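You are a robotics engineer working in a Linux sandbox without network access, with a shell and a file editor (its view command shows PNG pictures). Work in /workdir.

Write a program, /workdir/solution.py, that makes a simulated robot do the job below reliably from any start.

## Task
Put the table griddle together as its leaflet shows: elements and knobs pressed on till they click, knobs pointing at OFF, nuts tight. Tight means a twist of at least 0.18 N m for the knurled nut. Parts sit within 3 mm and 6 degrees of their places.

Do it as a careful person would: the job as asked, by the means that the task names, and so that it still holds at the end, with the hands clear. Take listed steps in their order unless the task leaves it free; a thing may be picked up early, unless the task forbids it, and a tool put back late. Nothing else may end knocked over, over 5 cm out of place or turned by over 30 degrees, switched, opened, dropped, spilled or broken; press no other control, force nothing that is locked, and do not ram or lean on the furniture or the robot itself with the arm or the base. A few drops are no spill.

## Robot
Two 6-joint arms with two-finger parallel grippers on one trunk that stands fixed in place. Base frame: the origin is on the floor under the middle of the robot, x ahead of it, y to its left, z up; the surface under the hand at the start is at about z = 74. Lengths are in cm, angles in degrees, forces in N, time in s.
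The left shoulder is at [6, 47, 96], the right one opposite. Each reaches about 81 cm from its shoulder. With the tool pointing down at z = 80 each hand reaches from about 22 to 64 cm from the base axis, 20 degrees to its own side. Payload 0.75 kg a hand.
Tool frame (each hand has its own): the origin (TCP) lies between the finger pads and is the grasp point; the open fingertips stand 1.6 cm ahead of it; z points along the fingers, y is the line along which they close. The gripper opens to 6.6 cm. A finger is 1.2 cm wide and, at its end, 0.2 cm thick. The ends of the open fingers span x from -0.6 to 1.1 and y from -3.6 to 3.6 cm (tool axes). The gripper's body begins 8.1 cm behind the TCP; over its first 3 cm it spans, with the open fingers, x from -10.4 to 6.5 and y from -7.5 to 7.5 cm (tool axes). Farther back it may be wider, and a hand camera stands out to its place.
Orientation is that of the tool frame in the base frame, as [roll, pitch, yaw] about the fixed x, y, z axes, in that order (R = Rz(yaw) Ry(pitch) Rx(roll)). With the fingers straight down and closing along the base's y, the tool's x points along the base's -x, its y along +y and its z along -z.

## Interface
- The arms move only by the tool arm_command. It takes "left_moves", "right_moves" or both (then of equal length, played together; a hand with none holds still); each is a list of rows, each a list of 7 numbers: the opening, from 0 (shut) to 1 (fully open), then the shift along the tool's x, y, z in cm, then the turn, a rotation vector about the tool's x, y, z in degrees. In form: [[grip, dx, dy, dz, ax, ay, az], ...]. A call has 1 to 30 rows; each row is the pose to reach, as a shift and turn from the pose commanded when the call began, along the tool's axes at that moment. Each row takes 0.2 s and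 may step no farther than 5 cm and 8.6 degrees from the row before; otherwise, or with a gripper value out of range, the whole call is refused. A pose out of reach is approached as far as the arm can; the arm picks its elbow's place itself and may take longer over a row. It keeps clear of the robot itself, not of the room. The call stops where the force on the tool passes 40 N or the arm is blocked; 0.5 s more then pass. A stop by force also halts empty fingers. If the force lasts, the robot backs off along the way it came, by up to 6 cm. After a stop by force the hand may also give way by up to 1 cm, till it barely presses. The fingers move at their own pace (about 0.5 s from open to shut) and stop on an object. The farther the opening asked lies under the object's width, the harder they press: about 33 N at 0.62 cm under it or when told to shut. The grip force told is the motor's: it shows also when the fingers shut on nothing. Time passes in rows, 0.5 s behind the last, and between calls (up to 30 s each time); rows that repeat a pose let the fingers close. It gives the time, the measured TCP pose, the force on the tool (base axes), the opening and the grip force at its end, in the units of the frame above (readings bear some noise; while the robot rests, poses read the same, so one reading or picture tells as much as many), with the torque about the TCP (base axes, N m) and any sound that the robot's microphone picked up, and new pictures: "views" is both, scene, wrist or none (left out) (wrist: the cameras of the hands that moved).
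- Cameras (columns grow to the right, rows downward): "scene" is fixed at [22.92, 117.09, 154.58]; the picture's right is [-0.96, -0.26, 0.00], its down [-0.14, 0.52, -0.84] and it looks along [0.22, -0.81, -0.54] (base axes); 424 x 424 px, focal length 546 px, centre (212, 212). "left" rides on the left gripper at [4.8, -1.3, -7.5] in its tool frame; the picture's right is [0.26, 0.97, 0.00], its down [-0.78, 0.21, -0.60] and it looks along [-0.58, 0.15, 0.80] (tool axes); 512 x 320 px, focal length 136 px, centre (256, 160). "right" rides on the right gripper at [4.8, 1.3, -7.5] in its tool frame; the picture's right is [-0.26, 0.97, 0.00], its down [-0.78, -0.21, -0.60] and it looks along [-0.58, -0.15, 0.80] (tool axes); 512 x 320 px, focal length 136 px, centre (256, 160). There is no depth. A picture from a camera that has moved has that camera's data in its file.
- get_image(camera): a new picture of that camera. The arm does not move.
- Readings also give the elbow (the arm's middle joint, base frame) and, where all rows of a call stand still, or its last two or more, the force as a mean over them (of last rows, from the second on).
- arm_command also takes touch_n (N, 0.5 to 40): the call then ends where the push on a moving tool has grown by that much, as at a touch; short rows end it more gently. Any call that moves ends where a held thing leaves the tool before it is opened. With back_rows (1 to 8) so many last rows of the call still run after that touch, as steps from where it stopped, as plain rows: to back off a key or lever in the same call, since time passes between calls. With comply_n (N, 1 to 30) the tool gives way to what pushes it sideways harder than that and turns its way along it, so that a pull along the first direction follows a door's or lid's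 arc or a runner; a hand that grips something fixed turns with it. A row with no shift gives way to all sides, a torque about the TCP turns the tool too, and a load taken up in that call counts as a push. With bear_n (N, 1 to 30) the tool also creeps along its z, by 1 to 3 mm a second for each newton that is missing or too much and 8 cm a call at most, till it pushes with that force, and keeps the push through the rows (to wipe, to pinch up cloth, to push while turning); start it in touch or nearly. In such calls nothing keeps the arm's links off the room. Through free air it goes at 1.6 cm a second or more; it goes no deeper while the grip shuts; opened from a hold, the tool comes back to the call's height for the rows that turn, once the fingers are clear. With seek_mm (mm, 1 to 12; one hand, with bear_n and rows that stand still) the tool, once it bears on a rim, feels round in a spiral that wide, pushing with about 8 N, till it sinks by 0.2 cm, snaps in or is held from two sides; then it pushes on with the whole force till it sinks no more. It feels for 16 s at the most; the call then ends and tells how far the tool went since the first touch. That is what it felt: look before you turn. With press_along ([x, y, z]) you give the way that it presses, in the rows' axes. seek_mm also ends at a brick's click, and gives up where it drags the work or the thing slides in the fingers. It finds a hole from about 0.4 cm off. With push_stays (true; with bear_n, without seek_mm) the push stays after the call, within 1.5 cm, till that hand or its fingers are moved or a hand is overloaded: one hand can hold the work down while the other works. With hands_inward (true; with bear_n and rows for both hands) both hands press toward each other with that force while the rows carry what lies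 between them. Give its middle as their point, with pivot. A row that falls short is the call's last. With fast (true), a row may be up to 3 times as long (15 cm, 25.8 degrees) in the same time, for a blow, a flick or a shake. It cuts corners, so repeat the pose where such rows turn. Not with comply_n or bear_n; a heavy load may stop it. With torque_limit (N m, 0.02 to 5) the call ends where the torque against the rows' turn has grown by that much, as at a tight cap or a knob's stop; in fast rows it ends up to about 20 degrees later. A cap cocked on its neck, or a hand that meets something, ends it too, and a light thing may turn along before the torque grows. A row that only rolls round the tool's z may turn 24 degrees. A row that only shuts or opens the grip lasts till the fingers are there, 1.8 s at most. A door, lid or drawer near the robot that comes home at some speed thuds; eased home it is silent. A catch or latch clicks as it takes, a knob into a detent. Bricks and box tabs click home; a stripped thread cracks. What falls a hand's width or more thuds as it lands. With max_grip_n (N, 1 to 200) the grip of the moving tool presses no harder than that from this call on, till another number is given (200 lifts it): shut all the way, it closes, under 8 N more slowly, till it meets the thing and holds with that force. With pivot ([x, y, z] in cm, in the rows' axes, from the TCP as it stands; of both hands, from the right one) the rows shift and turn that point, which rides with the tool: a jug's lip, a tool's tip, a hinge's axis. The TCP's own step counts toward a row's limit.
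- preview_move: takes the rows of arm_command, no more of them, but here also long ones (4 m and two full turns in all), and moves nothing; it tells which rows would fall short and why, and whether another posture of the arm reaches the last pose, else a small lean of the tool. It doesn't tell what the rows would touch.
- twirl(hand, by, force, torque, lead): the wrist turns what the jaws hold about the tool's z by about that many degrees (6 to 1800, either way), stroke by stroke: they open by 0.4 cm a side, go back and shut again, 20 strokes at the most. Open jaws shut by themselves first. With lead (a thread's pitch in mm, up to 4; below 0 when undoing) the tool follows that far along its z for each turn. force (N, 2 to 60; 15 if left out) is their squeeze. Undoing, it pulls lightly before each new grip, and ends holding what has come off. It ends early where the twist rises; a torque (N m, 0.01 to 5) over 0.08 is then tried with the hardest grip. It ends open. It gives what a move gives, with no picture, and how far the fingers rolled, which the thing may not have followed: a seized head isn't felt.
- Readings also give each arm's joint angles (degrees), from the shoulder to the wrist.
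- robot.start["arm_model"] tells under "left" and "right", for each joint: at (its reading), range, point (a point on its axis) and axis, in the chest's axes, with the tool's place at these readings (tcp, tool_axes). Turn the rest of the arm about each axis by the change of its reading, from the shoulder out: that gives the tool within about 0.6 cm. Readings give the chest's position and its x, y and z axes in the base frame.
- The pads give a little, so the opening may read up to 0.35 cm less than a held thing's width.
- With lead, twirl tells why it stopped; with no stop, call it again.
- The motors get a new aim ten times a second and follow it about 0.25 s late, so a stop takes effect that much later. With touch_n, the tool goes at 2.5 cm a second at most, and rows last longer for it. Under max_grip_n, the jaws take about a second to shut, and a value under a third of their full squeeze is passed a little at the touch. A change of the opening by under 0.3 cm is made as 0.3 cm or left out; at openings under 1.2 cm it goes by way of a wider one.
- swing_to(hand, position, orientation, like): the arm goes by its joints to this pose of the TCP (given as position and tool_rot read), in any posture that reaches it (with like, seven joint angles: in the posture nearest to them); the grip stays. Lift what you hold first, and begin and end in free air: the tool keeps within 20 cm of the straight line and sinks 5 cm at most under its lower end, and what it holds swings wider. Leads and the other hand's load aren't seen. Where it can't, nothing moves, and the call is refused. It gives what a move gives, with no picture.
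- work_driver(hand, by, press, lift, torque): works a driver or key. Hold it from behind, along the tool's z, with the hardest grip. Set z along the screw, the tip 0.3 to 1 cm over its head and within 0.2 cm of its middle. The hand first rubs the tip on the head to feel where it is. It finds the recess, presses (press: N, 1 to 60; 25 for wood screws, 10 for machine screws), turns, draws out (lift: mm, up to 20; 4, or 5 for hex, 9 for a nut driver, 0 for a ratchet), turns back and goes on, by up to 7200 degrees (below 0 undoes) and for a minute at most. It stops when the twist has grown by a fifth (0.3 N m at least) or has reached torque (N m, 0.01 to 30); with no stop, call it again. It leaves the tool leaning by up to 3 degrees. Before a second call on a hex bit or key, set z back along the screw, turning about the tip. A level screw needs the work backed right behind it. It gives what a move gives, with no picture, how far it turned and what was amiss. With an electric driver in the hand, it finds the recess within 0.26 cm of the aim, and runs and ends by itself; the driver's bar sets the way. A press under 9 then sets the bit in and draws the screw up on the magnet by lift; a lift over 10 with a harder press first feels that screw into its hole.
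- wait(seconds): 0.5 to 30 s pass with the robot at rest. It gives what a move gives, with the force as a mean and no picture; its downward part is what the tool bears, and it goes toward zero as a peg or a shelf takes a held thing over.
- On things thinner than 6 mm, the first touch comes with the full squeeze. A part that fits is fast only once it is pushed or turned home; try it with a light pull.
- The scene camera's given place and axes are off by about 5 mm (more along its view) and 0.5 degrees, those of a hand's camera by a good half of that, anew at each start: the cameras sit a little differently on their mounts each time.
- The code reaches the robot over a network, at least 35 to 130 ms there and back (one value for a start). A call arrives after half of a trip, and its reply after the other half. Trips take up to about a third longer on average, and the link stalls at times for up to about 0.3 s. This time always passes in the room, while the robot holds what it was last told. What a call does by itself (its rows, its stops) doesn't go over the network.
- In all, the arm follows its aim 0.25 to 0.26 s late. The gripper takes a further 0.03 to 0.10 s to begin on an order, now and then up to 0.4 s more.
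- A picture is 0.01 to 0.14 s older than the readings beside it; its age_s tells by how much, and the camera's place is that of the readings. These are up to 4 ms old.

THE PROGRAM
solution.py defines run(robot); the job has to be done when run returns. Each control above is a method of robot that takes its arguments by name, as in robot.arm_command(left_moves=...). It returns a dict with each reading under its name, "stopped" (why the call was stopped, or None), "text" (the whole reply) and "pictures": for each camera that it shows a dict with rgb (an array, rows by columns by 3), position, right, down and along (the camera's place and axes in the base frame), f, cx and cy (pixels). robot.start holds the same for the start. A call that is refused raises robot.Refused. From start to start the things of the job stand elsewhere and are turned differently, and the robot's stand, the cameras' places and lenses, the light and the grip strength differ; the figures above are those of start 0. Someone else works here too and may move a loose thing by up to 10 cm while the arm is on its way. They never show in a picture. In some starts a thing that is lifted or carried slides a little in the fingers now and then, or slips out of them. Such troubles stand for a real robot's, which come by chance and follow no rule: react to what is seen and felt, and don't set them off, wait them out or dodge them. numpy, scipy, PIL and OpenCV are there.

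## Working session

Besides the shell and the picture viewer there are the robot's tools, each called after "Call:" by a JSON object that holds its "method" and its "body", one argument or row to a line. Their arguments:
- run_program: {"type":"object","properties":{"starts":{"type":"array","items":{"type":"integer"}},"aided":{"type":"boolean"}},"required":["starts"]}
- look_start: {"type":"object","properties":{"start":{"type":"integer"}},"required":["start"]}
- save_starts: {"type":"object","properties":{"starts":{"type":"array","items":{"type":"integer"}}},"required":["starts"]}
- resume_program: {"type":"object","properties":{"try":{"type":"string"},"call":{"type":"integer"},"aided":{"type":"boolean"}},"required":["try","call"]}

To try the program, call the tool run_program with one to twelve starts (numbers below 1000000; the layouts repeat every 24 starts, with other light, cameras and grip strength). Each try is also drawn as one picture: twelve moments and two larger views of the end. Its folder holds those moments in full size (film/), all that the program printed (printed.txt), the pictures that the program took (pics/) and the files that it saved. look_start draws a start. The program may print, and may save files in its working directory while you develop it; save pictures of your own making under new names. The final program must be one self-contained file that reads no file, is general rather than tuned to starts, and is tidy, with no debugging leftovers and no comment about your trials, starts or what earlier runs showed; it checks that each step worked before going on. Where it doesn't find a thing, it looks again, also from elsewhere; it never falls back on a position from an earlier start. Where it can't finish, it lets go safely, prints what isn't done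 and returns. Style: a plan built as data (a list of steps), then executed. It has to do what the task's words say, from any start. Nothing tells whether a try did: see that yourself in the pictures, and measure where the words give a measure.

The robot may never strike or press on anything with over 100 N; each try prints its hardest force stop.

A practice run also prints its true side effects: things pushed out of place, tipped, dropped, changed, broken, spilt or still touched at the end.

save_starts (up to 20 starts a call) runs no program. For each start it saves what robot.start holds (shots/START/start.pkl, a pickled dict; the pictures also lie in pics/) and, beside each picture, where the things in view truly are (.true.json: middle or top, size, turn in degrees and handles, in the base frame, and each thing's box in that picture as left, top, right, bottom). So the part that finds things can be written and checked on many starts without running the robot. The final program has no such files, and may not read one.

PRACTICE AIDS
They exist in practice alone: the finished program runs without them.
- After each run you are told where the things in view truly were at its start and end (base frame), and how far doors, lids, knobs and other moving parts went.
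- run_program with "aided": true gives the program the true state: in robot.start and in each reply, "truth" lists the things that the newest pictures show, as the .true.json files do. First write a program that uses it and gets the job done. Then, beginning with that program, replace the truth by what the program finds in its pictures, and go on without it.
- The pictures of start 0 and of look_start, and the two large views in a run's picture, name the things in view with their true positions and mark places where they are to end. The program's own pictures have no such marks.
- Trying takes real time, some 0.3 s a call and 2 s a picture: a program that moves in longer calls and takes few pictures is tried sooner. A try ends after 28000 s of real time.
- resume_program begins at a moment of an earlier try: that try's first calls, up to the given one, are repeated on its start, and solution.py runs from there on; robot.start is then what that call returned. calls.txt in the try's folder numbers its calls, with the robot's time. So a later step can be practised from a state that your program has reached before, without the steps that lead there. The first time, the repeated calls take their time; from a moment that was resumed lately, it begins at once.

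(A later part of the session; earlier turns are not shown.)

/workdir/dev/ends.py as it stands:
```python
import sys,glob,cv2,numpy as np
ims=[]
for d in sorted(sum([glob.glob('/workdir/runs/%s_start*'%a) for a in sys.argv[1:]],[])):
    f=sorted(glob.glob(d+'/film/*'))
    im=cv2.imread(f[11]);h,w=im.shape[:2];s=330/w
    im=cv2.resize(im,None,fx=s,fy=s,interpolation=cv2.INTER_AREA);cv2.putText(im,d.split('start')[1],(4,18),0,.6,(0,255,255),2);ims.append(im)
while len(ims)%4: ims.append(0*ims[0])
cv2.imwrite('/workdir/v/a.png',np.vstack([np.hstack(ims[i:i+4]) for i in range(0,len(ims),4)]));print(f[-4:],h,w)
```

Call:
{"method": "run_program", "body": {
  "starts": [161,162,163,164,165,166,167,168,169,170,171,172]
}}

```text
start 161: the program ran to its end; ended at 2114 s after 1101 calls; force stops 1, the hardest at 40 N; side effects: none; picture: runs/053_start161/film.png
truly, at the start (base frame, cm): griddle base middle [51.2, 9.3, 77.5], turned -86.0 degrees; long splash guard middle [42.3, -27.5, 77.7], turned 3.0 degrees; grease cup middle [34.2, -5.3, 75.4], turned -49.0 degrees; ceramic rest middle [68.6, -20.9, 74.6], turned -84.0 degrees; ribbed plate middle [34.3, 37.0, 75.3], turned -106.0 degrees; lock pin middle [26.9, -6.3, 75.5], turned 30.0 degrees; side handle middle [38.4, 48.8, 74.7], turned -93.0 degrees; short splash guard middle [34.8, -31.0, 77.7], turned 3.0 degrees; ceramic rest middle [60.6, -18.2, 74.6], turned 142.0 degrees; flat plate middle [49.9, 39.1, 75.3], turned -89.0 degrees; lock pin middle [34.4, 1.7, 75.5], turned 153.0 degrees; side handle middle [72.5, 39.1, 74.7], turned 179.0 degrees; short splash guard middle [50.1, -30.4, 77.7], turned 3.0 degrees; heating element middle [30.4, -18.1, 74.7], turned -93.0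 degrees; heating element middle [44.8, -16.7, 74.7], turned 72.0 degrees; knurled nut middle [64.7, 35.9, 74.6], turned 171.0 degrees
truly, at the end (base frame, cm): griddle base middle [52.8, 2.4, 77.5], turned -75.0 degrees; long splash guard middle [61.7, 4.7, 81.5], turned 105.0 degrees; grease cup middle [48.4, -9.1, 79.8], turned -75.0 degrees; ribbed plate middle [53.1, 9.0, 80.5], turned -75.0 degrees; lock pin middle [61.6, -1.9, 79.7], turned 60.0 degrees; side handle middle [50.7, 18.3, 79.1], turned -75.0 degrees; short splash guard middle [51.3, 15.7, 81.5], turned -165.0 degrees; flat plate middle [56.3, -3.2, 80.5], turned -75.0 degrees; lock pin middle [58.4, 10.3, 79.7], turned 141.0 degrees; side handle middle [58.9, -12.6, 79.1], turned 105.0 degrees; short splash guard middle [58.1, -9.9, 81.5], turned 15.0 degrees; knurled nut middle [58.9, -12.6, 80.4], turned 30.0 degrees; control knob middle [46.0, -1.6, 81.2], turned -74.0 degrees; control knob middle [44.5, 4.0, 81.2], turned -76.0 degrees; control knob middle [43.0, 9.6, 81.2], turned -75.0 degrees; bun base middle [31.6, -47.0, 75.2], turned 90.0 degrees
Trying again: the knob is not seen where it should be
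Trying again: the arm stopped (stopped in row 4 (left hand): the force on the tool passed its limit at 40 N (the readings are from after the stop); the commanded pose is now the measured one)

start 162: the program ran to its end; ended at 2044 s after 1094 calls; force stops 0; side effects: none; picture: runs/053_start162/film.png
truly, at the start (base frame, cm): griddle base middle [55.4, 1.0, 77.5], turned -91.0 degrees; long splash guard middle [45.4, -34.3, 77.7], turned 0.0 degrees; grease cup middle [39.4, 7.8, 75.4], turned -100.0 degrees; ceramic rest middle [68.1, -34.0, 74.6], turned -165.0 degrees; ribbed plate middle [39.4, 27.2, 75.3], turned -82.0 degrees; lock pin middle [28.8, 21.0, 75.5], turned -101.0 degrees; side handle middle [36.9, 38.4, 74.7], turned -83.0 degrees; short splash guard middle [37.7, -37.5, 77.7], turned 0.0 degrees; ceramic rest middle [67.0, -20.0, 74.6], turned -3.0 degrees; flat plate middle [54.8, 27.0, 75.3], turned -89.0 degrees; lock pin middle [37.6, -12.5, 75.5], turned 67.0 degrees; side handle middle [59.9, 38.4, 74.7], turned -89.0 degrees; short splash guard middle [53.1, -37.6, 77.7], turned 0.0 degrees; heating element middle [38.4, -23.0, 74.7], turned -83.0 degrees; knurled nut middle [69.6, 40.4, 74.6], turned -9.0 degrees; heating element middle [52.4, -24.2, 74.7], turned -77.0 degrees
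truly, at the end (base frame, cm): griddle base middle [55.9, -2.2, 77.5], turned -79.0 degrees; long splash guard middle [65.0, -0.5, 81.5], turned 101.0 degrees; grease cup middle [50.8, -13.3, 79.8], turned -79.0 degrees; ribbed plate middle [56.6, 4.4, 80.5], turned -79.0 degrees; lock pin middle [64.4, -7.0, 79.7], turned 110.0 degrees; side handle middle [54.8, 13.9, 79.1], turned -78.0 degrees; short splash guard middle [55.3, 11.1, 81.5], turned -169.0 degrees; flat plate middle [59.0, -8.0, 80.5], turned -79.0 degrees; lock pin middle [62.0, 5.3, 79.7], turned -34.0 degrees; short splash guard middle [60.4, -14.9, 81.5], turned 11.0 degrees; knurled nut middle [54.8, 13.9, 80.4], turned 49.0 degrees; control knob middle [48.9, -5.7, 81.2], turned -79.0 degrees; control knob middle [47.8, 0.0, 81.2], turned -79.0 degrees; control knob middle [46.6, 5.7, 81.2], turned -78.0 degrees; bun top middle [36.6, -48.6, 75.6], turned 90.0 degrees; bun base middle [36.6, -57.0, 75.2], turned 90.0 degrees
Trying again: the arm stopped (stopped in row 5 (left hand): the held thing left the tool; the commanded pose is now the measured one)

start 163: the program ran to its end; ended at 1987 s after 1067 calls; force stops 0; side effects: none; picture: runs/053_start163/film.png
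truly, at the start (base frame, cm): griddle base middle [57.1, 5.5, 77.5], turned -92.0 degrees; long splash guard middle [50.4, -30.3, 77.7], turned 2.0 degrees; grease cup middle [33.2, -9.9, 75.4], turned -91.0 degrees; ceramic rest middle [66.6, -18.1, 74.6], turned -20.0 degrees; ribbed plate middle [39.7, 31.8, 75.3], turned -92.0 degrees; lock pin middle [30.3, 30.2, 75.5], turned 56.0 degrees; side handle middle [36.7, 44.1, 74.7], turned -113.0 degrees; short splash guard middle [42.8, -33.7, 77.7], turned 2.0 degrees; ceramic rest middle [58.6, -22.8, 74.6], turned 129.0 degrees; flat plate middle [55.6, 33.1, 75.3], turned -96.0 degrees; lock pin middle [41.0, -4.5, 75.5], turned -17.0 degrees; side handle middle [50.6, 44.3, 74.7], turned -92.0 degrees; short splash guard middle [58.2, -33.3, 77.7], turned 2.0 degrees; heating element middle [37.3, -20.1, 74.7], turned -93.0 degrees; knurled nut middle [61.2, 45.4, 74.6], turned 83.0 degrees; heating element middle [49.3, -20.3, 74.7], turned -91.0 degrees
truly, at the end (base frame, cm): griddle base middle [57.7, 2.8, 77.5], turned -82.0 degrees; long splash guard middle [66.9, 4.1, 81.5], turned 98.0 degrees; grease cup middle [52.1, -8.0, 79.8], turned -82.0 degrees; ribbed plate middle [58.7, 9.3, 80.5], turned -82.0 degrees; lock pin middle [64.2, 10.1, 79.7], turned -39.0 degrees; side handle middle [57.4, 18.9, 79.1], turned -81.0 degrees; short splash guard middle [57.7, 16.3, 81.5], turned -172.0 degrees; flat plate middle [60.6, -3.2, 80.5], turned -82.0 degrees; lock pin middle [66.0, -2.4, 79.7], turned 58.0 degrees; side handle middle [62.1, -12.7, 79.1], turned 99.0 degrees; short splash guard middle [61.6, -10.1, 81.5], turned 8.0 degrees; knurled nut middle [57.4, 19.0, 80.4], turned 17.0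 degrees; knurled nut middle [62.1, -12.7, 80.4], turned -28.0 degrees; control knob middle [49.7, 5.4, 81.2], turned -81.0 degrees; control knob middle [50.5, -0.3, 81.2], turned -82.0 degrees; control knob middle [48.9, 11.1, 81.2], turned -81.0 degrees
Trying again: one end of the short guard rests on the rim

start 164: the program ran to its end; ended at 2023 s after 1006 calls; force stops 1, the hardest at 40 N; side effects: none; picture: runs/053_start164/film.png
truly, at the start (base frame, cm): griddle base middle [56.1, -6.2, 77.5], turned -99.0 degrees; long splash guard middle [53.3, -41.9, 77.7], turned -4.0 degrees; grease cup middle [34.8, -20.2, 75.4], turned -52.0 degrees; ceramic rest middle [59.6, -30.9, 74.6], turned -82.0 degrees; ribbed plate middle [38.8, 22.0, 75.3], turned -91.0 degrees; lock pin middle [30.8, -7.8, 75.5], turned 122.0 degrees; side handle middle [41.1, 33.8, 74.7], turned 58.0 degrees; short splash guard middle [45.4, -44.5, 77.7], turned -4.0 degrees; ceramic rest middle [66.7, -36.0, 74.6], turned -167.0 degrees; flat plate middle [55.2, 22.6, 75.3], turned -89.0 degrees; lock pin middle [32.3, 9.8, 75.5], turned -4.0 degrees; side handle middle [75.6, 29.2, 74.7], turned -97.0 degrees; short splash guard middle [60.8, -45.7, 77.7], turned -4.0 degrees; heating element middle [38.5, -31.4, 74.7], turned -89.0 degrees; knurled nut middle [55.9, 35.7, 74.6], turned 120.0 degrees; heating element middle [51.9, -31.2, 74.7], turned -90.0 degrees
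truly, at the end (base frame, cm): griddle base middle [55.3, -6.0, 77.5], turned -91.0 degrees; long splash guard middle [64.5, -6.3, 81.5], turned 89.0 degrees; grease cup middle [47.9, -15.8, 79.8], turned 89.0 degrees; ribbed plate middle [57.4, 0.2, 80.5], turned -91.0 degrees; lock pin middle [62.9, 0.0, 79.7], turned 79.0 degrees; side handle middle [57.7, 10.0, 79.1], turned 88.0 degrees; short splash guard middle [57.6, 7.2, 81.5], turned 179.0 degrees; flat plate middle [57.1, -12.4, 80.5], turned -91.0 degrees; lock pin middle [62.6, -12.5, 79.7], turned -40.0 degrees; side handle middle [56.9, -22.1, 79.1], turned 89.0 degrees; short splash guard middle [56.9, -19.4, 81.5], turned -2.0 degrees; knurled nut middle [57.7, 9.9, 80.4], turned 89.0 degrees; knurled nut middle [56.9, -22.1, 80.4], turned 153.0 degrees; control knob middle [47.7, -7.9, 81.2], turned -91.0 degrees; control knob middle [48.0, 3.7, 81.2], turned -92.0 degrees; control knob middle [47.8, -2.1, 81.2], turned -91.0 degrees
Trying again: the arm stopped (stopped in row 6 (right hand): the held thing left the tool; the commanded pose is now the measured one)
Trying again: the arm stopped (stopped in row 4 (right hand): the force on the tool passed its limit at 40 N (the readings are from after the stop); the commanded pose is now the measured one)

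start 165: the program ran to its end; ended at 1755 s after 907 calls; force stops 0; side effects: none; picture: runs/053_start165/film.png
truly, at the start (base frame, cm): griddle base middle [54.3, 0.8, 77.5], turned -87.0 degrees; long splash guard middle [48.2, -37.4, 77.7], turned -3.0 degrees; grease cup middle [34.9, -16.5, 75.4], turned 110.0 degrees; ceramic rest middle [60.3, -27.3, 74.6], turned -102.0 degrees; ribbed plate middle [38.8, 27.0, 75.3], turned -91.0 degrees; lock pin middle [39.4, -0.8, 75.5], turned 91.0 degrees; side handle middle [34.7, 39.5, 74.7], turned -138.0 degrees; short splash guard middle [40.4, -40.3, 77.7], turned -3.0 degrees; ceramic rest middle [71.1, -39.1, 74.6], turned 150.0 degrees; flat plate middle [54.8, 27.0, 75.3], turned -89.0 degrees; lock pin middle [39.8, 7.6, 75.5], turned 178.0 degrees; side handle middle [48.6, 38.8, 74.7], turned -82.0 degrees; short splash guard middle [55.7, -41.0, 77.7], turned -3.0 degrees; heating element middle [38.4, -28.0, 74.7], turned 173.0 degrees; knurled nut middle [63.6, 41.0, 74.6], turned -72.0 degrees; heating element middle [50.6, -27.4, 74.7], turned -91.0 degrees
truly, at the end (base frame, cm): griddle base middle [53.7, 0.8, 77.5], turned -76.0 degrees; long splash guard middle [62.6, 3.0, 81.5], turned -76.0 degrees; grease cup middle [49.2, -10.6, 79.8], turned 104.0 degrees; ribbed plate middle [54.0, 7.3, 80.5], turned -76.0 degrees; lock pin middle [62.5, -3.6, 79.7], turned -7.0 degrees; side handle middle [51.7, 16.8, 79.1], turned -76.0 degrees; short splash guard middle [52.3, 14.0, 81.5], turned -166.0 degrees; flat plate middle [57.1, -4.8, 80.5], turned -76.0 degrees; lock pin middle [59.4, 8.6, 79.7], turned 149.0 degrees; side handle middle [59.5, -14.3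, 79.1], turned -76.0 degrees; short splash guard middle [58.9, -11.8, 81.5], turned 14.0 degrees; knurled nut middle [59.6, -14.2, 80.4], turned -144.0 degrees; control knob middle [46.9, -3.1, 81.2], turned -76.0 degrees; control knob middle [45.4, 2.5, 81.2], turned -75.0 degrees; control knob middle [44.0, 8.1, 81.2], turned -76.0 degrees; bun top middle [36.5, -48.6, 75.6], turned 90.0 degrees

start 166: the program ran to its end; ended at 1918 s after 994 calls; force stops 2, the hardest at 40 N; side effects: none; picture: runs/053_start166/film.png
truly, at the start (base frame, cm): griddle base middle [52.1, 0.6, 77.5], turned -96.0 degrees; long splash guard middle [42.0, -37.8, 77.7], turned -1.0 degrees; grease cup middle [33.9, -14.3, 75.4], turned 158.0 degrees; ceramic rest middle [71.4, -22.0, 74.6], turned 102.0 degrees; ribbed plate middle [33.4, 28.2, 75.3], turned -88.0 degrees; lock pin middle [35.8, 4.4, 75.5], turned -140.0 degrees; side handle middle [31.4, 39.7, 74.7], turned -97.0 degrees; short splash guard middle [34.3, -40.9, 77.7], turned -1.0 degrees; ceramic rest middle [60.6, -26.7, 74.6], turned -86.0 degrees; flat plate middle [50.0, 28.0, 75.3], turned -96.0 degrees; lock pin middle [26.3, -18.1, 75.5], turned -13.0 degrees; side handle middle [46.1, 38.5, 74.7], turned -90.0 degrees; short splash guard middle [49.7, -41.1, 77.7], turned -1.0 degrees; heating element middle [32.3, -29.1, 74.7], turned -97.0 degrees; knurled nut middle [55.0, 39.7, 74.6], turned 159.0 degrees; heating element middle [51.0, -28.1, 74.7], turned -103.0 degrees
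truly, at the end (base frame, cm): griddle base middle [51.8, -2.1, 77.5], turned -84.0 degrees; long splash guard middle [60.7, -1.2, 81.5], turned 96.0 degrees; grease cup middle [45.8, -12.7, 79.8], turned 96.0 degrees; ribbed plate middle [53.1, 4.4, 80.5], turned -84.0 degrees; lock pin middle [58.6, 4.9, 79.7], turned -175.0 degrees; flat plate middle [54.4, -8.1, 80.5], turned -84.0 degrees; lock pin middle [59.9, -7.6, 79.7], turned 2.0 degrees; short splash guard middle [55.2, -15.0, 81.5], turned 6.0 degrees; control knob middle [44.5, -5.0, 81.2], turned -84.0 degrees; bun top middle [31.5, -48.6, 75.6], turned 90.0 degrees; bun top middle [39.8, -48.6, 75.6], turned 140.0 degrees; bun base middle [31.5, -57.0, 75.2], turned 90.0 degrees; bun base middle [39.8, -57.0, 75.2], turned 160.0 degrees; guard rack middle [41.8, -39.4, 75.1], turned -91.0 degrees; bun tray middle [44.0, -52.8, 74.4], turned -90.0 degrees; bun top middle [48.1, -48.6, 75.6], turned -170.0 degrees
Trying again: the arm stopped (stopped in row 1 (right hand): the force on the tool passed its limit at 40 N (the readings are from after the stop); the commanded pose is now the measured one)
Trying again: the arm stopped (stopped in row 4 (right hand): the force on the tool passed its limit at 40 N (the readings are from after the stop); the commanded pose is now the measured one)

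start 167: the program ran to its end; ended at 1845 s after 983 calls; force stops 1, the hardest at 40 N; side effects: none; picture: runs/053_start167/film.png
truly, at the start (base frame, cm): griddle base middle [53.4, -1.3, 77.5], turned -90.0 degrees; long splash guard middle [45.5, -36.5, 77.7], turned 6.0 degrees; grease cup middle [38.5, -4.3, 75.4], turned -20.0 degrees; ceramic rest middle [70.2, -28.6, 74.6], turned 103.0 degrees; ribbed plate middle [32.4, 27.4, 75.3], turned -91.0 degrees; lock pin middle [40.4, -9.8, 75.5], turned 163.0 degrees; side handle middle [32.3, 40.0, 74.7], turned -95.0 degrees; short splash guard middle [38.2, -40.5, 77.7], turned 6.0 degrees; ceramic rest middle [52.9, -24.6, 74.6], turned -152.0 degrees; flat plate middle [48.7, 26.0, 75.3], turned -106.0 degrees; lock pin middle [35.8, 2.2, 75.5], turned 156.0 degrees; side handle middle [64.0, 37.7, 74.7], turned -69.0 degrees; short splash guard middle [53.5, -38.9, 77.7], turned 6.0 degrees; heating element middle [30.2, -25.9, 74.7], turned 4.0 degrees; knurled nut middle [54.1, 39.0, 74.6], turned -121.0 degrees; heating element middle [42.7, -25.9, 74.7], turned -95.0 degrees
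truly, at the end (base frame, cm): griddle base middle [52.7, -1.3, 77.5], turned -90.0 degrees; long splash guard middle [61.9, -1.3, 81.5], turned 90.0 degrees; grease cup middle [45.6, -11.2, 79.8], turned -90.0 degrees; ribbed plate middle [54.6, 5.0, 80.5], turned -90.0 degrees; lock pin middle [60.2, -7.5, 79.7], turned -104.0 degrees; side handle middle [54.6, 14.8, 79.1], turned -89.0 degrees; short splash guard middle [54.6, 12.2, 81.5], turned -180.0 degrees; flat plate middle [54.7, -7.6, 80.5], turned -90.0 degrees; lock pin middle [60.1, 5.0, 79.7], turned 121.0 degrees; side handle middle [54.7, -17.3, 79.1], turned 90.0 degrees; short splash guard middle [54.7, -14.6, 81.5], turned 0.0 degrees; knurled nut middle [54.7, 14.7, 80.4], turned 144.0 degrees; control knob middle [45.1, 2.4, 81.2], turned -91.0 degrees; control knob middle [45.1, -3.4, 81.2], turned -90.0 degrees; bun top middle [31.5, -48.6, 75.6], turned 90.0 degrees; bun base middle [31.5, -57.0, 75.2], turned 90.0 degrees
Trying again: one end of the short guard rests on the rim
Trying again: the arm stopped (stopped in row 4 (left hand): the force on the tool passed its limit at 40 N (the readings are from after the stop); the commanded pose is now the measured one)

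start 168: the program ran to its end; ended at 1940 s after 1017 calls; force stops 0; side effects: none; picture: runs/053_start168/film.png
truly, at the start (base frame, cm): griddle base middle [54.6, 4.5, 77.5], turned -93.0 degrees; long splash guard middle [44.6, -33.0, 77.7], turned 0.0 degrees; grease cup middle [34.1, -10.6, 75.4], turned -49.0 degrees; ceramic rest middle [60.4, -23.4, 74.6], turned -99.0 degrees; ribbed plate middle [40.1, 30.3, 75.3], turned -90.0 degrees; lock pin middle [30.9, -19.2, 75.5], turned -19.0 degrees; side handle middle [36.7, 42.8, 74.7], turned 61.0 degrees; short splash guard middle [36.9, -36.2, 77.7], turned 0.0 degrees; ceramic rest middle [67.7, -20.9, 74.6], turned 11.0 degrees; flat plate middle [54.3, 34.0, 75.3], turned -88.0 degrees; lock pin middle [39.9, 2.9, 75.5], turned -13.0 degrees; side handle middle [78.0, 41.7, 74.7], turned 113.0 degrees; short splash guard middle [52.3, -36.2, 77.7], turned 0.0 degrees; heating element middle [39.1, -22.0, 74.7], turned -90.0 degrees; knurled nut middle [64.1, 40.1, 74.6], turned -107.0 degrees; heating element middle [51.3, -24.0, 74.7], turned -97.0 degrees
truly, at the end (base frame, cm): griddle base middle [55.5, -1.2, 77.5], turned -79.0 degrees; long splash guard middle [64.6, 0.4, 81.5], turned 101.0 degrees; grease cup middle [50.3, -12.3, 79.8], turned -79.0 degrees; ribbed plate middle [56.3, 5.3, 80.5], turned -79.0 degrees; lock pin middle [61.7, 6.3, 79.7], turned 146.0 degrees; side handle middle [54.5, 14.8, 79.1], turned 100.0 degrees; short splash guard middle [54.9, 12.4, 81.5], turned -169.0 degrees; flat plate middle [58.5, -7.1, 80.5], turned -79.0 degrees; lock pin middle [64.0, -6.1, 79.7], turned 119.0 degrees; short splash guard middle [59.8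, -14.0, 81.5], turned 10.0 degrees; knurled nut middle [54.6, 14.9, 80.4], turned 109.0 degrees; control knob middle [47.4, 1.0, 81.2], turned -79.0 degrees; control knob middle [46.3, 6.7, 81.2], turned -80.0 degrees; control knob middle [48.4, -4.7, 81.2], turned -79.0 degrees; bun top middle [36.5, -43.6, 75.6], turned 90.0 degrees; bun base middle [36.5, -52.0, 75.2], turned 90.0 degrees
Trying again: the lock pin is not seen where it should be

start 169: the program ran to its end; ended at 2028 s after 1030 calls; force stops 3, the hardest at 40 N; side effects: none; picture: runs/053_start169/film.png
truly, at the start (base frame, cm): griddle base middle [54.1, 1.5, 77.5], turned 92.0 degrees; long splash guard middle [46.4, -37.5, 77.7], turned 0.0 degrees; grease cup middle [39.4, -8.8, 75.4], turned 108.0 degrees; ceramic rest middle [69.2, -37.9, 74.6], turned -3.0 degrees; ribbed plate middle [33.0, 26.5, 75.3], turned -94.0 degrees; lock pin middle [30.8, -18.2, 75.5], turned 145.0 degrees; side handle middle [34.2, 37.8, 74.7], turned 84.0 degrees; short splash guard middle [38.7, -40.6, 77.7], turned 0.0 degrees; ceramic rest middle [63.3, -28.2, 74.6], turned -63.0 degrees; flat plate middle [47.9, 27.7, 75.3], turned -90.0 degrees; lock pin middle [28.3, 16.5, 75.5], turned 101.0 degrees; side handle middle [47.2, 40.6, 74.7], turned -84.0 degrees; short splash guard middle [54.1, -40.7, 77.7], turned 0.0 degrees; heating element middle [31.6, -27.1, 74.7], turned -84.0 degrees; knurled nut middle [55.6, 37.9, 74.6], turned -85.0 degrees; heating element middle [50.4, -27.8, 74.7], turned -55.0 degrees
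truly, at the end (base frame, cm): griddle base middle [53.5, -0.9, 77.5], turned 103.0 degrees; long splash guard middle [44.8, -3.0, 81.5], turned 103.0 degrees; grease cup middle [58.0, 10.3, 79.8], turned -77.0 degrees; ribbed plate middle [52.8, -7.5, 80.5], turned 103.0 degrees; side handle middle [47.9, 14.2, 79.1], turned 104.0 degrees; short splash guard middle [48.5, 11.5, 81.5], turned 13.0 degrees; flat plate middle [50.0, 4.7, 80.5], turned 103.0 degrees; side handle middle [55.0, -17.0, 79.1], turned 103.0 degrees; short splash guard middle [54.3, -14.3, 81.5], turned 13.0 degrees; knurled nut middle [55.0, -17.0, 80.4], turned -48.0 degrees; control knob middle [63.0, -8.5, 81.2], turned 103.0 degrees; control knob middle [61.7, -2.9, 81.2], turned 103.0 degrees; control knob middle [60.4, 2.8, 81.2], turned 102.0 degrees; bun top middle [31.5, -48.6, 75.6], turned 90.0 degrees; bun top middle [39.8, -48.6, 75.6], turned 140.0 degrees; bun base middle [31.5, -57.0, 75.2], turned 90.0 degrees
Trying again: the arm stopped (stopped in row 6 (left hand): the held thing left the tool; the commanded pose is now the measured one)
Trying again: the arm stopped (stopped in row 4 (right hand): the force on the tool passed its limit at 40 N (the readings are from after the stop); the commanded pose is now the measured one)
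Trying again: the arm stopped (stopped in row 4 (right hand): the force on the tool passed its limit at 40 N (the readings are from after the stop); the commanded pose is now the measured one)
Trying again: the arm stopped (stopped in row 4 (right hand): the force on the tool passed its limit at 40 N (the readings are from after the stop); the commanded pose is now the measured one)

start 170: the program ran to its end; ended at 1988 s after 1044 calls; force stops 0; side effects: none; picture: runs/053_start170/film.png
truly, at the start (base frame, cm): griddle base middle [53.0, -0.5, 77.5], turned -86.0 degrees; long splash guard middle [44.0, -37.9, 77.7], turned 1.0 degrees; grease cup middle [30.2, -17.5, 75.4], turned 128.0 degrees; ceramic rest middle [62.5, -24.4, 74.6], turned 140.0 degrees; ribbed plate middle [33.5, 25.6, 75.3], turned -84.0 degrees; lock pin middle [37.6, -22.6, 75.5], turned 143.0 degrees; side handle middle [32.1, 39.6, 74.7], turned -122.0 degrees; short splash guard middle [36.4, -41.3, 77.7], turned 1.0 degrees; ceramic rest middle [75.0, -30.2, 74.6], turned 141.0 degrees; flat plate middle [50.6, 27.8, 75.3], turned -86.0 degrees; lock pin middle [37.1, 7.8, 75.5], turned 47.0 degrees; side handle middle [46.5, 37.6, 74.7], turned -91.0 degrees; short splash guard middle [51.8, -41.0, 77.7], turned 1.0 degrees; heating element middle [29.9, -27.4, 74.7], turned 0.0 degrees; knurled nut middle [57.8, 41.6, 74.6], turned 160.0 degrees; heating element middle [47.3, -29.2, 74.7], turned -98.0 degrees
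truly, at the end (base frame, cm): griddle base middle [52.6, -1.7, 77.5], turned -75.0 degrees; long splash guard middle [61.3, 0.5, 81.5], turned -75.0 degrees; grease cup middle [48.2, -13.1, 79.8], turned 105.0 degrees; ribbed plate middle [52.9, 4.9, 80.5], turned -75.0 degrees; lock pin middle [61.5, -6.0, 79.7], turned 150.0 degrees; side handle middle [50.5, 14.2, 79.1], turned -76.0 degrees; short splash guard middle [51.1, 11.6, 81.5], turned -165.0 degrees; flat plate middle [56.1, -7.3, 80.5], turned -75.0 degrees; lock pin middle [58.2, 6.2, 79.7], turned 60.0 degrees; side handle middle [58.6, -16.7, 79.1], turned -75.0 degrees; short splash guard middle [58.0, -14.3, 81.5], turned 15.0 degrees; knurled nut middle [50.5, 14.3, 80.4], turned 83.0 degrees; knurled nut middle [58.7, -16.6, 80.4], turned 113.0 degrees; control knob middle [42.9, 5.5, 81.2], turned -76.0 degrees; control knob middle [44.4, -0.1, 81.2], turned -76.0 degrees; control knob middle [45.8, -5.7, 81.2], turned -76.0 degrees

start 171: the program ran to its end; ended at 1992 s after 1072 calls; force stops 0; side effects: tg pin block was pushed out of place; picture: runs/053_start171/film.png
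truly, at the start (base frame, cm): griddle base middle [54.8, -11.6, 77.5], turned 90.0 degrees; long splash guard middle [40.1, -45.5, 77.7], turned -4.0 degrees; grease cup middle [34.0, -26.7, 75.4], turned -61.0 degrees; ceramic rest middle [64.4, -32.4, 74.6], turned 17.0 degrees; ribbed plate middle [37.8, 16.2, 75.3], turned -167.0 degrees; lock pin middle [36.3, 0.7, 75.5], turned -153.0 degrees; side handle middle [36.4, 28.3, 74.7], turned -94.0 degrees; short splash guard middle [32.2, -48.0, 77.7], turned -4.0 degrees; ceramic rest middle [72.0, -41.3, 74.6], turned 85.0 degrees; flat plate middle [53.8, 15.9, 75.3], turned 180.0 degrees; lock pin middle [27.1, -1.4, 75.5], turned -99.0 degrees; side handle middle [48.4, 29.0, 74.7], turned 78.0 degrees; short splash guard middle [47.6, -49.2, 77.7], turned -4.0 degrees; heating element middle [32.7, -36.4, 74.7], turned -90.0 degrees; knurled nut middle [67.6, 31.8, 74.6], turned 43.0 degrees; heating element middle [45.5, -36.4, 74.7], turned -90.0 degrees
truly, at the end (base frame, cm): griddle base middle [39.6, -10.4, 77.5], turned 109.0 degrees; long splash guard middle [31.2, -13.3, 81.5], turned 109.0 degrees; grease cup middle [42.9, 1.2, 79.8], turned -71.0 degrees; ribbed plate middle [39.7, -17.0, 80.5], turned 109.0 degrees; lock pin middle [34.5, -18.8, 79.7], turned 157.0 degrees; side handle middle [32.4, 4.0, 79.1], turned 110.0 degrees; short splash guard middle [33.2, 1.3, 81.5], turned 19.0 degrees; flat plate middle [35.5, -5.2, 80.5], turned 109.0 degrees; lock pin middle [30.4, -7.1, 79.7], turned -43.0 degrees; side handle middle [42.9, -26.3, 79.1], turned -71.0 degrees; short splash guard middle [42.0, -23.7, 81.5], turned 19.0 degrees; knurled nut middle [43.0, -26.2, 80.4],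 turned -102.0 degrees; knurled nut middle [32.4, 4.0, 80.4], turned 156.0 degrees; control knob middle [48.0, -11.4, 81.2], turned 109.0 degrees; control knob middle [49.9, -16.9, 81.2], turned 109.0 degrees; control knob middle [46.0, -6.0, 81.2], turned 109.0 degrees
Trying again: no grip takes the pin block to its place
Stopped, because no grip takes the pin block to its place. Not done: put the pin block back

start 172: the program ran to its end; ended at 2168 s after 1124 calls; force stops 3, the hardest at 40 N; side effects: none; picture: runs/053_start172/film.png
truly, at the start (base frame, cm): griddle base middle [51.2, 10.8, 77.5], turned -92.0 degrees; long splash guard middle [42.8, -27.4, 77.7], turned 2.0 degrees; grease cup middle [28.5, -7.8, 75.4], turned 161.0 degrees; ceramic rest middle [66.3, -23.8, 74.6], turned 3.0 degrees; ribbed plate middle [33.8, 37.5, 75.3], turned -85.0 degrees; lock pin middle [36.6, -9.3, 75.5], turned -134.0 degrees; side handle middle [31.5, 49.1, 74.7], turned -89.0 degrees; short splash guard middle [35.2, -30.9, 77.7], turned 2.0 degrees; ceramic rest middle [61.1, -17.6, 74.6], turned -120.0 degrees; flat plate middle [51.1, 37.0, 75.3], turned -95.0 degrees; lock pin middle [31.1, 12.1, 75.5], turned -84.0 degrees; side handle middle [43.2, 49.7, 74.7], turned -90.0 degrees; short splash guard middle [50.6, -30.3, 77.7], turned 2.0 degrees; heating element middle [32.8, -18.5, 74.7], turned -99.0 degrees; heating element middle [50.6, -17.4, 74.7], turned -80.0 degrees; knurled nut middle [68.1, 27.7, 74.6], turned 121.0 degrees
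truly, at the end (base frame, cm): griddle base middle [53.5, 0.1, 77.5], turned -81.0 degrees; long splash guard middle [62.6, 1.5, 81.5], turned 99.0 degrees; grease cup middle [48.0, -10.8, 79.8], turned 99.0 degrees; ribbed plate middle [54.4, 6.7, 80.5], turned -81.0 degrees; lock pin middle [61.9, -5.0, 79.7], turned 163.0 degrees; side handle middle [53.0, 16.2, 79.1], turned -81.0 degrees; short splash guard middle [53.3, 13.6, 81.5], turned -171.0 degrees; flat plate middle [56.5, -5.9, 80.5], turned -81.0 degrees; side handle middle [58.2, -15.3, 79.1], turned 100.0 degrees; short splash guard middle [57.6, -12.6, 81.5], turned 9.0 degrees; knurled nut middle [52.9, 16.2, 80.4], turned -61.0 degrees; knurled nut middle [58.1, -15.3, 80.4], turned 35.0 degrees; control knob middle [45.4, 2.6, 81.2], turned -81.0 degrees; control knob middle [44.5, 8.3, 81.2], turned -81.0 degrees; control knob middle [46.4, -3.2, 81.2], turned -80.0 degrees; bun base middle [31.5, -47.0, 75.2], turned 90.0 degrees
Trying again: the heating element is not seen where it should be
Trying again: the fingers missed the heating element
Trying again: the arm stopped (stopped in row 4 (right hand): the force on the tool passed its limit at 40 N (the readings are from after the stop); the commanded pose is now the measured one)
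Trying again: the arm stopped (stopped in row 4 (right hand): the force on the tool passed its limit at 40 N (the readings are from after the stop); the commanded pose is now the measured one)
Trying again: the arm stopped (stopped in row 4 (right hand): the force on the tool passed its limit at 40 N (the readings are from after the stop); the commanded pose is now the measured one)
```

```bash
cd /workdir/dev && cp ../solution.py final_053.py && python ends.py 053; ls /workdir/runs | tail -15; wc -l /workdir/solution.py
```

```text
['/workdir/runs/053_start172/film/08_1211s.png', '/workdir/runs/053_start172/film/09_1491s.png', '/workdir/runs/053_start172/film/10_1843s.png', '/workdir/runs/053_start172/film/11_2168s.png'] 400 640
051_start159
051_start160
052_start114
053_start161
053_start162
053_start163
053_start164
053_start165
053_start166
053_start167
053_start168
053_start169
053_start170
053_start171
053_start172
3001 /workdir/solution.py
```

View /workdir/v/a.png

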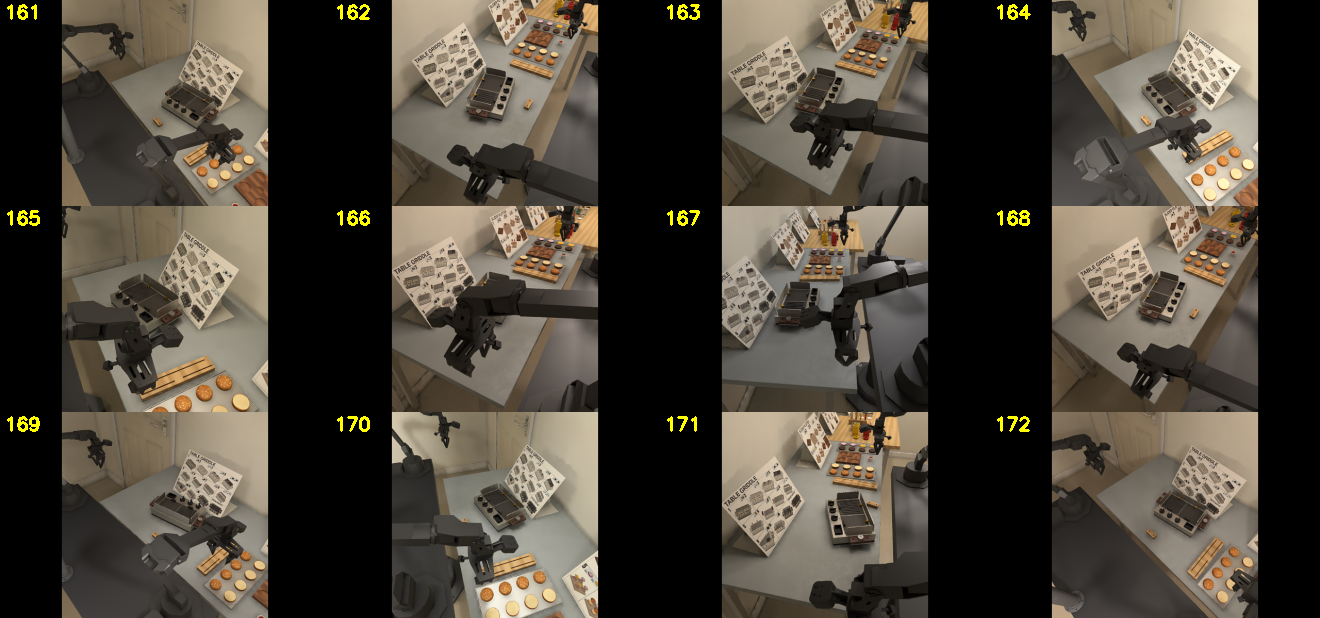

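```bash
cd /workdir/runs; ls 053_start166; for s in 161 162 163 164 165 166 167 168 169 170 171 172; do echo == $s; cat 053_start$s/printed.txt | tail -12; done; cat /workdir/dev/ends.py
```

```text
calls.txt
film
film.png
pics
printed.txt
solution.py
== 161
Trying again: the knob is not seen where it should be
Trying again: the arm stopped (stopped in row 4 (left hand): the force on the tool passed its limit at 40 N (the readings are from after the stop); the commanded pose is now the measured one)
== 162
Trying again: the arm stopped (stopped in row 5 (left hand): the held thing left the tool; the commanded pose is now the measured one)
== 163
Trying again: one end of the short guard rests on the rim
== 164
Trying again: the arm stopped (stopped in row 6 (right hand): the held thing left the tool; the commanded pose is now the measured one)
Trying again: the arm stopped (stopped in row 4 (right hand): the force on the tool passed its limit at 40 N (the readings are from after the stop); the commanded pose is now the measured one)
== 165
== 166
Trying again: the arm stopped (stopped in row 1 (right hand): the force on the tool passed its limit at 40 N (the readings are from after the stop); the commanded pose is now the measured one)
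Trying again: the arm stopped (stopped in row 4 (right hand): the force on the tool passed its limit at 40 N (the readings are from after the stop); the commanded pose is now the measured one)
== 167
Trying again: one end of the short guard rests on the rim
Trying again: the arm stopped (stopped in row 4 (left hand): the force on the tool passed its limit at 40 N (the readings are from after the stop); the commanded pose is now the measured one)
== 168
Trying again: the lock pin is not seen where it should be
== 169
Trying again: the arm stopped (stopped in row 6 (left hand): the held thing left the tool; the commanded pose is now the measured one)
Trying again: the arm stopped (stopped in row 4 (right hand): the force on the tool passed its limit at 40 N (the readings are from after the stop); the commanded pose is now the measured one)
Trying again: the arm stopped (stopped in row 4 (right hand): the force on the tool passed its limit at 40 N (the readings are from after the stop); the commanded pose is now the measured one)
Trying again: the arm stopped (stopped in row 4 (right hand): the force on the tool passed its limit at 40 N (the readings are from after the stop); the commanded pose is now the measured one)
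== 170
== 171
Trying again: no grip takes the pin block to its place
Stopped, because no grip takes the pin block to its place. Not done: put the pin block back
== 172
Trying again: the heating element is not seen where it should be
Trying again: the fingers missed the heating element
Trying again: the arm stopped (stopped in row 4 (right hand): the force on the tool passed its limit at 40 N (the readings are from after the stop); the commanded pose is now the measured one)
Trying again: the arm stopped (stopped in row 4 (right hand): the force on the tool passed its limit at 40 N (the readings are from after the stop); the commanded pose is now the measured one)
Trying again: the arm stopped (stopped in row 4 (right hand): the force on the tool passed its limit at 40 N (the readings are from after the stop); the commanded pose is now the measured one)
import sys,glob,cv2,numpy as np
ims=[]
for d in sorted(sum([glob.glob('/workdir/runs/%s_start*'%a) for a in sys.argv[1:]],[])):
    f=sorted(glob.glob(d+'/film/*'))
    im=cv2.imread(f[11]);h,w=im.shape[:2];s=330/w
    im=cv2.resize(im,None,fx=s,fy=s,interpolation=cv2.INTER_AREA);cv2.putText(im,d.split('start')[1],(4,18),0,.6,(0,255,255),2);ims.append(im)
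while len(ims)%4: ims.append(0*ims[0])
cv2.imwrite('/workdir/v/a.png',np.vstack([np.hstack(ims[i:i+4]) for i in range(0,len(ims),4)]));print(f[-4:],h,w)
```

```bash
cd /workdir/dev; cat raw.py; ls /workdir/runs/053_start166/pics | grep png | tail -20; tail -5 /workdir/runs/053_start166/calls.txt; cmp /workdir/solution.py /workdir/runs/053_start166/solution.py && echo same; python lint.py; grep -nE "open\(|imwrite|pickle|truth|np\.(load|save)" /workdir/solution.py
```

```text
import sys,glob,os,cv2,numpy as np
x0,y0,x1,y1=eval(os.environ.get('C','166,50,346,210'));S=float(os.environ.get('S',2));N=int(os.environ.get('N',4));ims=[]
for a in sys.argv[1:]:
    if '_' in a: run=a;P={int(os.path.basename(f).split('_')[0]):f for f in glob.glob(f'/workdir/runs/{a}/pics/*.png')};continue
    n=min(P,key=lambda m:abs(m-int(a))) if int(a)>0 else sorted(P)[int(a)]
    im=cv2.imread(P[n])[y0:y1,x0:x1];im=(255*(im/255)**float(os.environ.get('G',.7))).astype(np.uint8)
    im=cv2.resize(im,None,fx=S,fy=S,interpolation=cv2.INTER_CUBIC);cv2.putText(im,run[-3:]+' '+os.path.basename(P[n])[:-4],(4,18),0,.55,(0,255,255),1);ims.append(im)
while len(ims)%N: ims.append(0*ims[0])
cv2.imwrite('/workdir/v/a.png',np.vstack([np.hstack(ims[i:i+N]) for i in range(0,len(ims),N)]))
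890_right.png
893_left.png
895_left.png
899_left.png
901_left.png
904_left.png
914_left.png
916_left.png
918_left.png
922_left.png
925_left.png
927_left.png
936_left.png
939_right.png
956_right.png
959_left.png
960_right.png
978_left.png
982_left.png
983_right.png
990 1910.2 s arm_command
991 1912.0 s arm_command
992 1913.2 s arm_command
993 1913.2 s get_image
994 1918.0 s arm_command
same
long []
unused globals ['run']
unused local review {'point'}
stored only set()
['print("Trying again:", trouble)', 'print("Trying again:", trouble)', 'print("Trying again:", trouble)', 'print(f"Stopped, because {trouble}. Not done:", "; ".join(step[0] for step in plan))']
```

View /workdir/runs/053_start166/film.png

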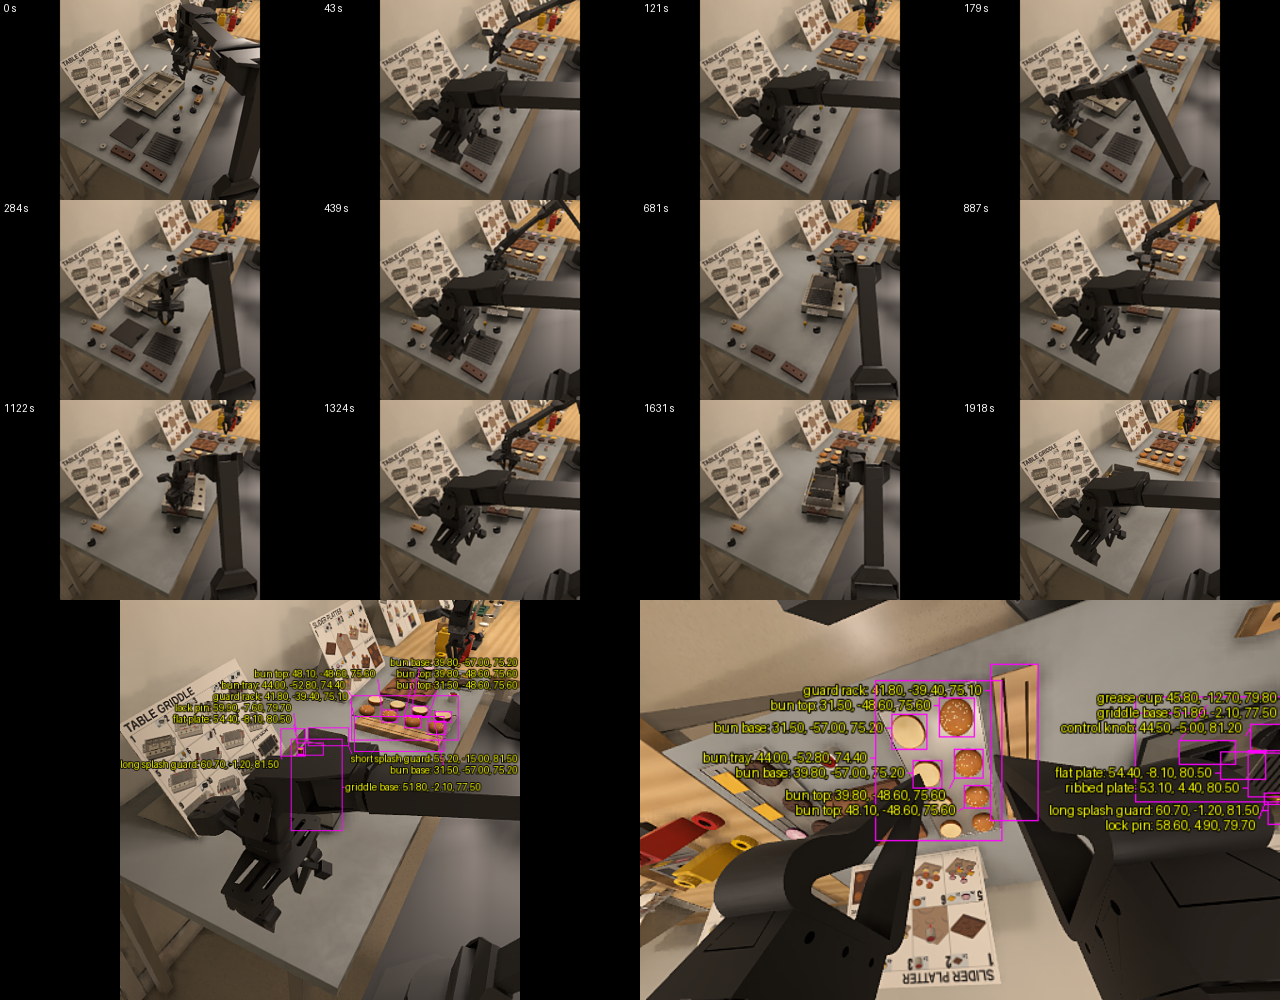

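```bash
cd /workdir/dev; C=96,0,416,220 S=2 N=2 python raw.py 053_start166 936 939 956 959 960 927
```

```text
(no output)
```

View /workdir/v/a.png

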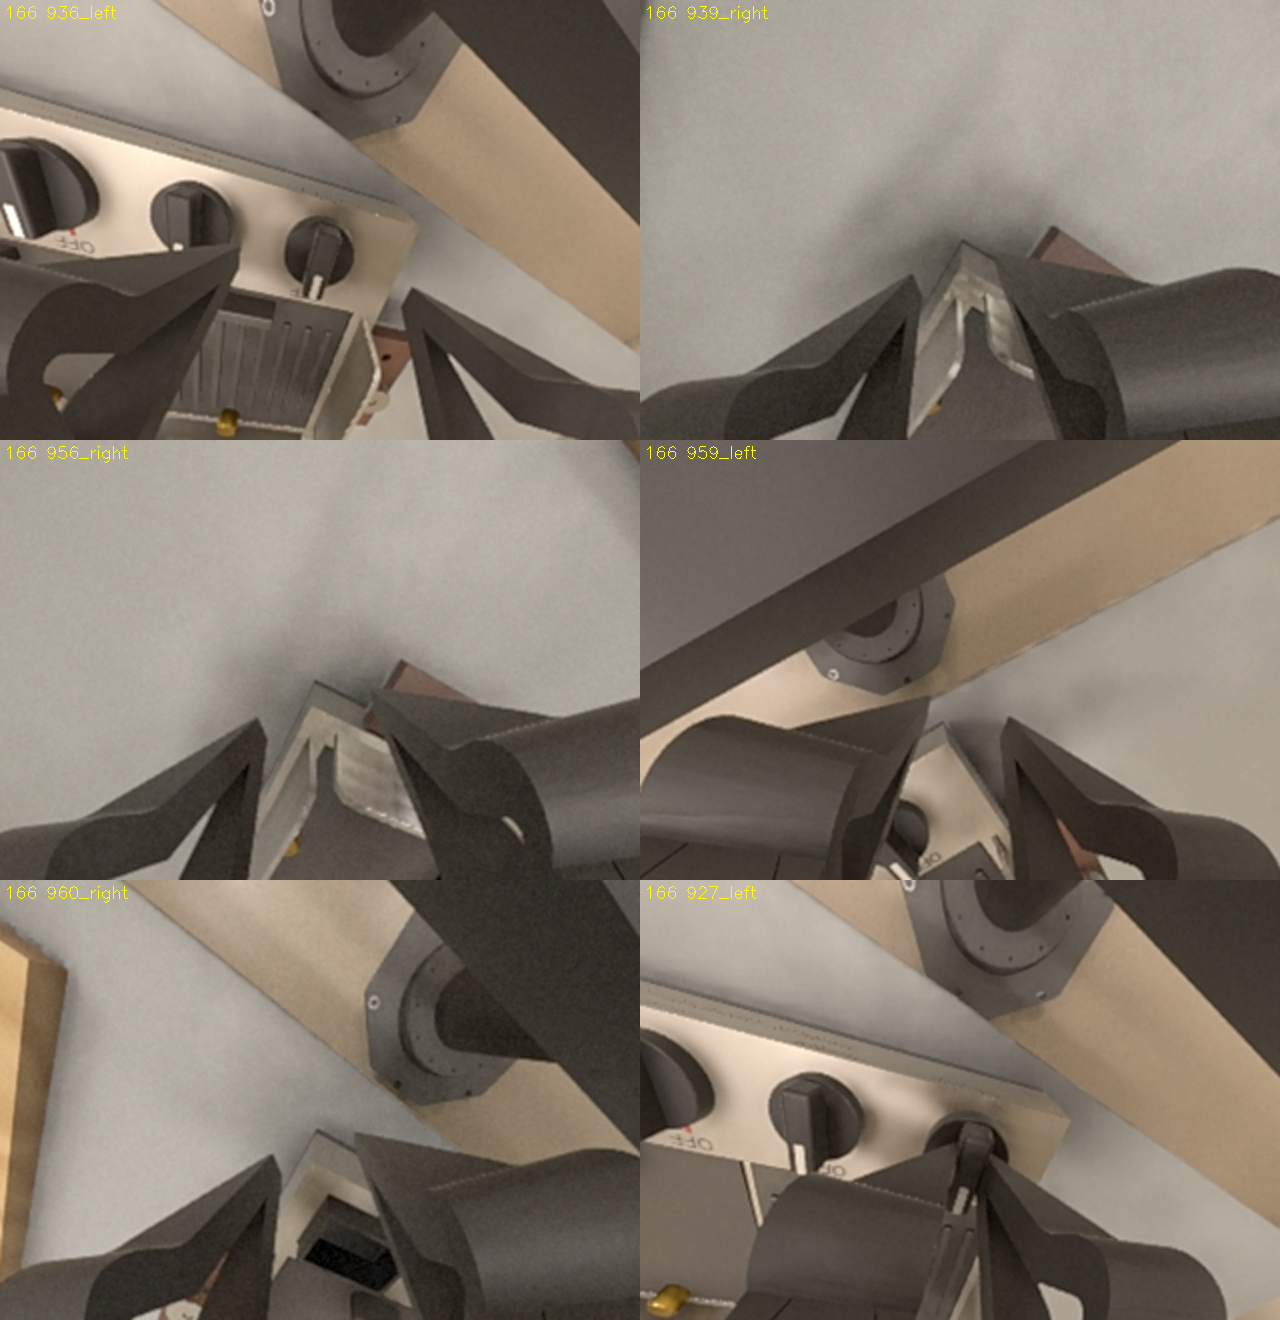

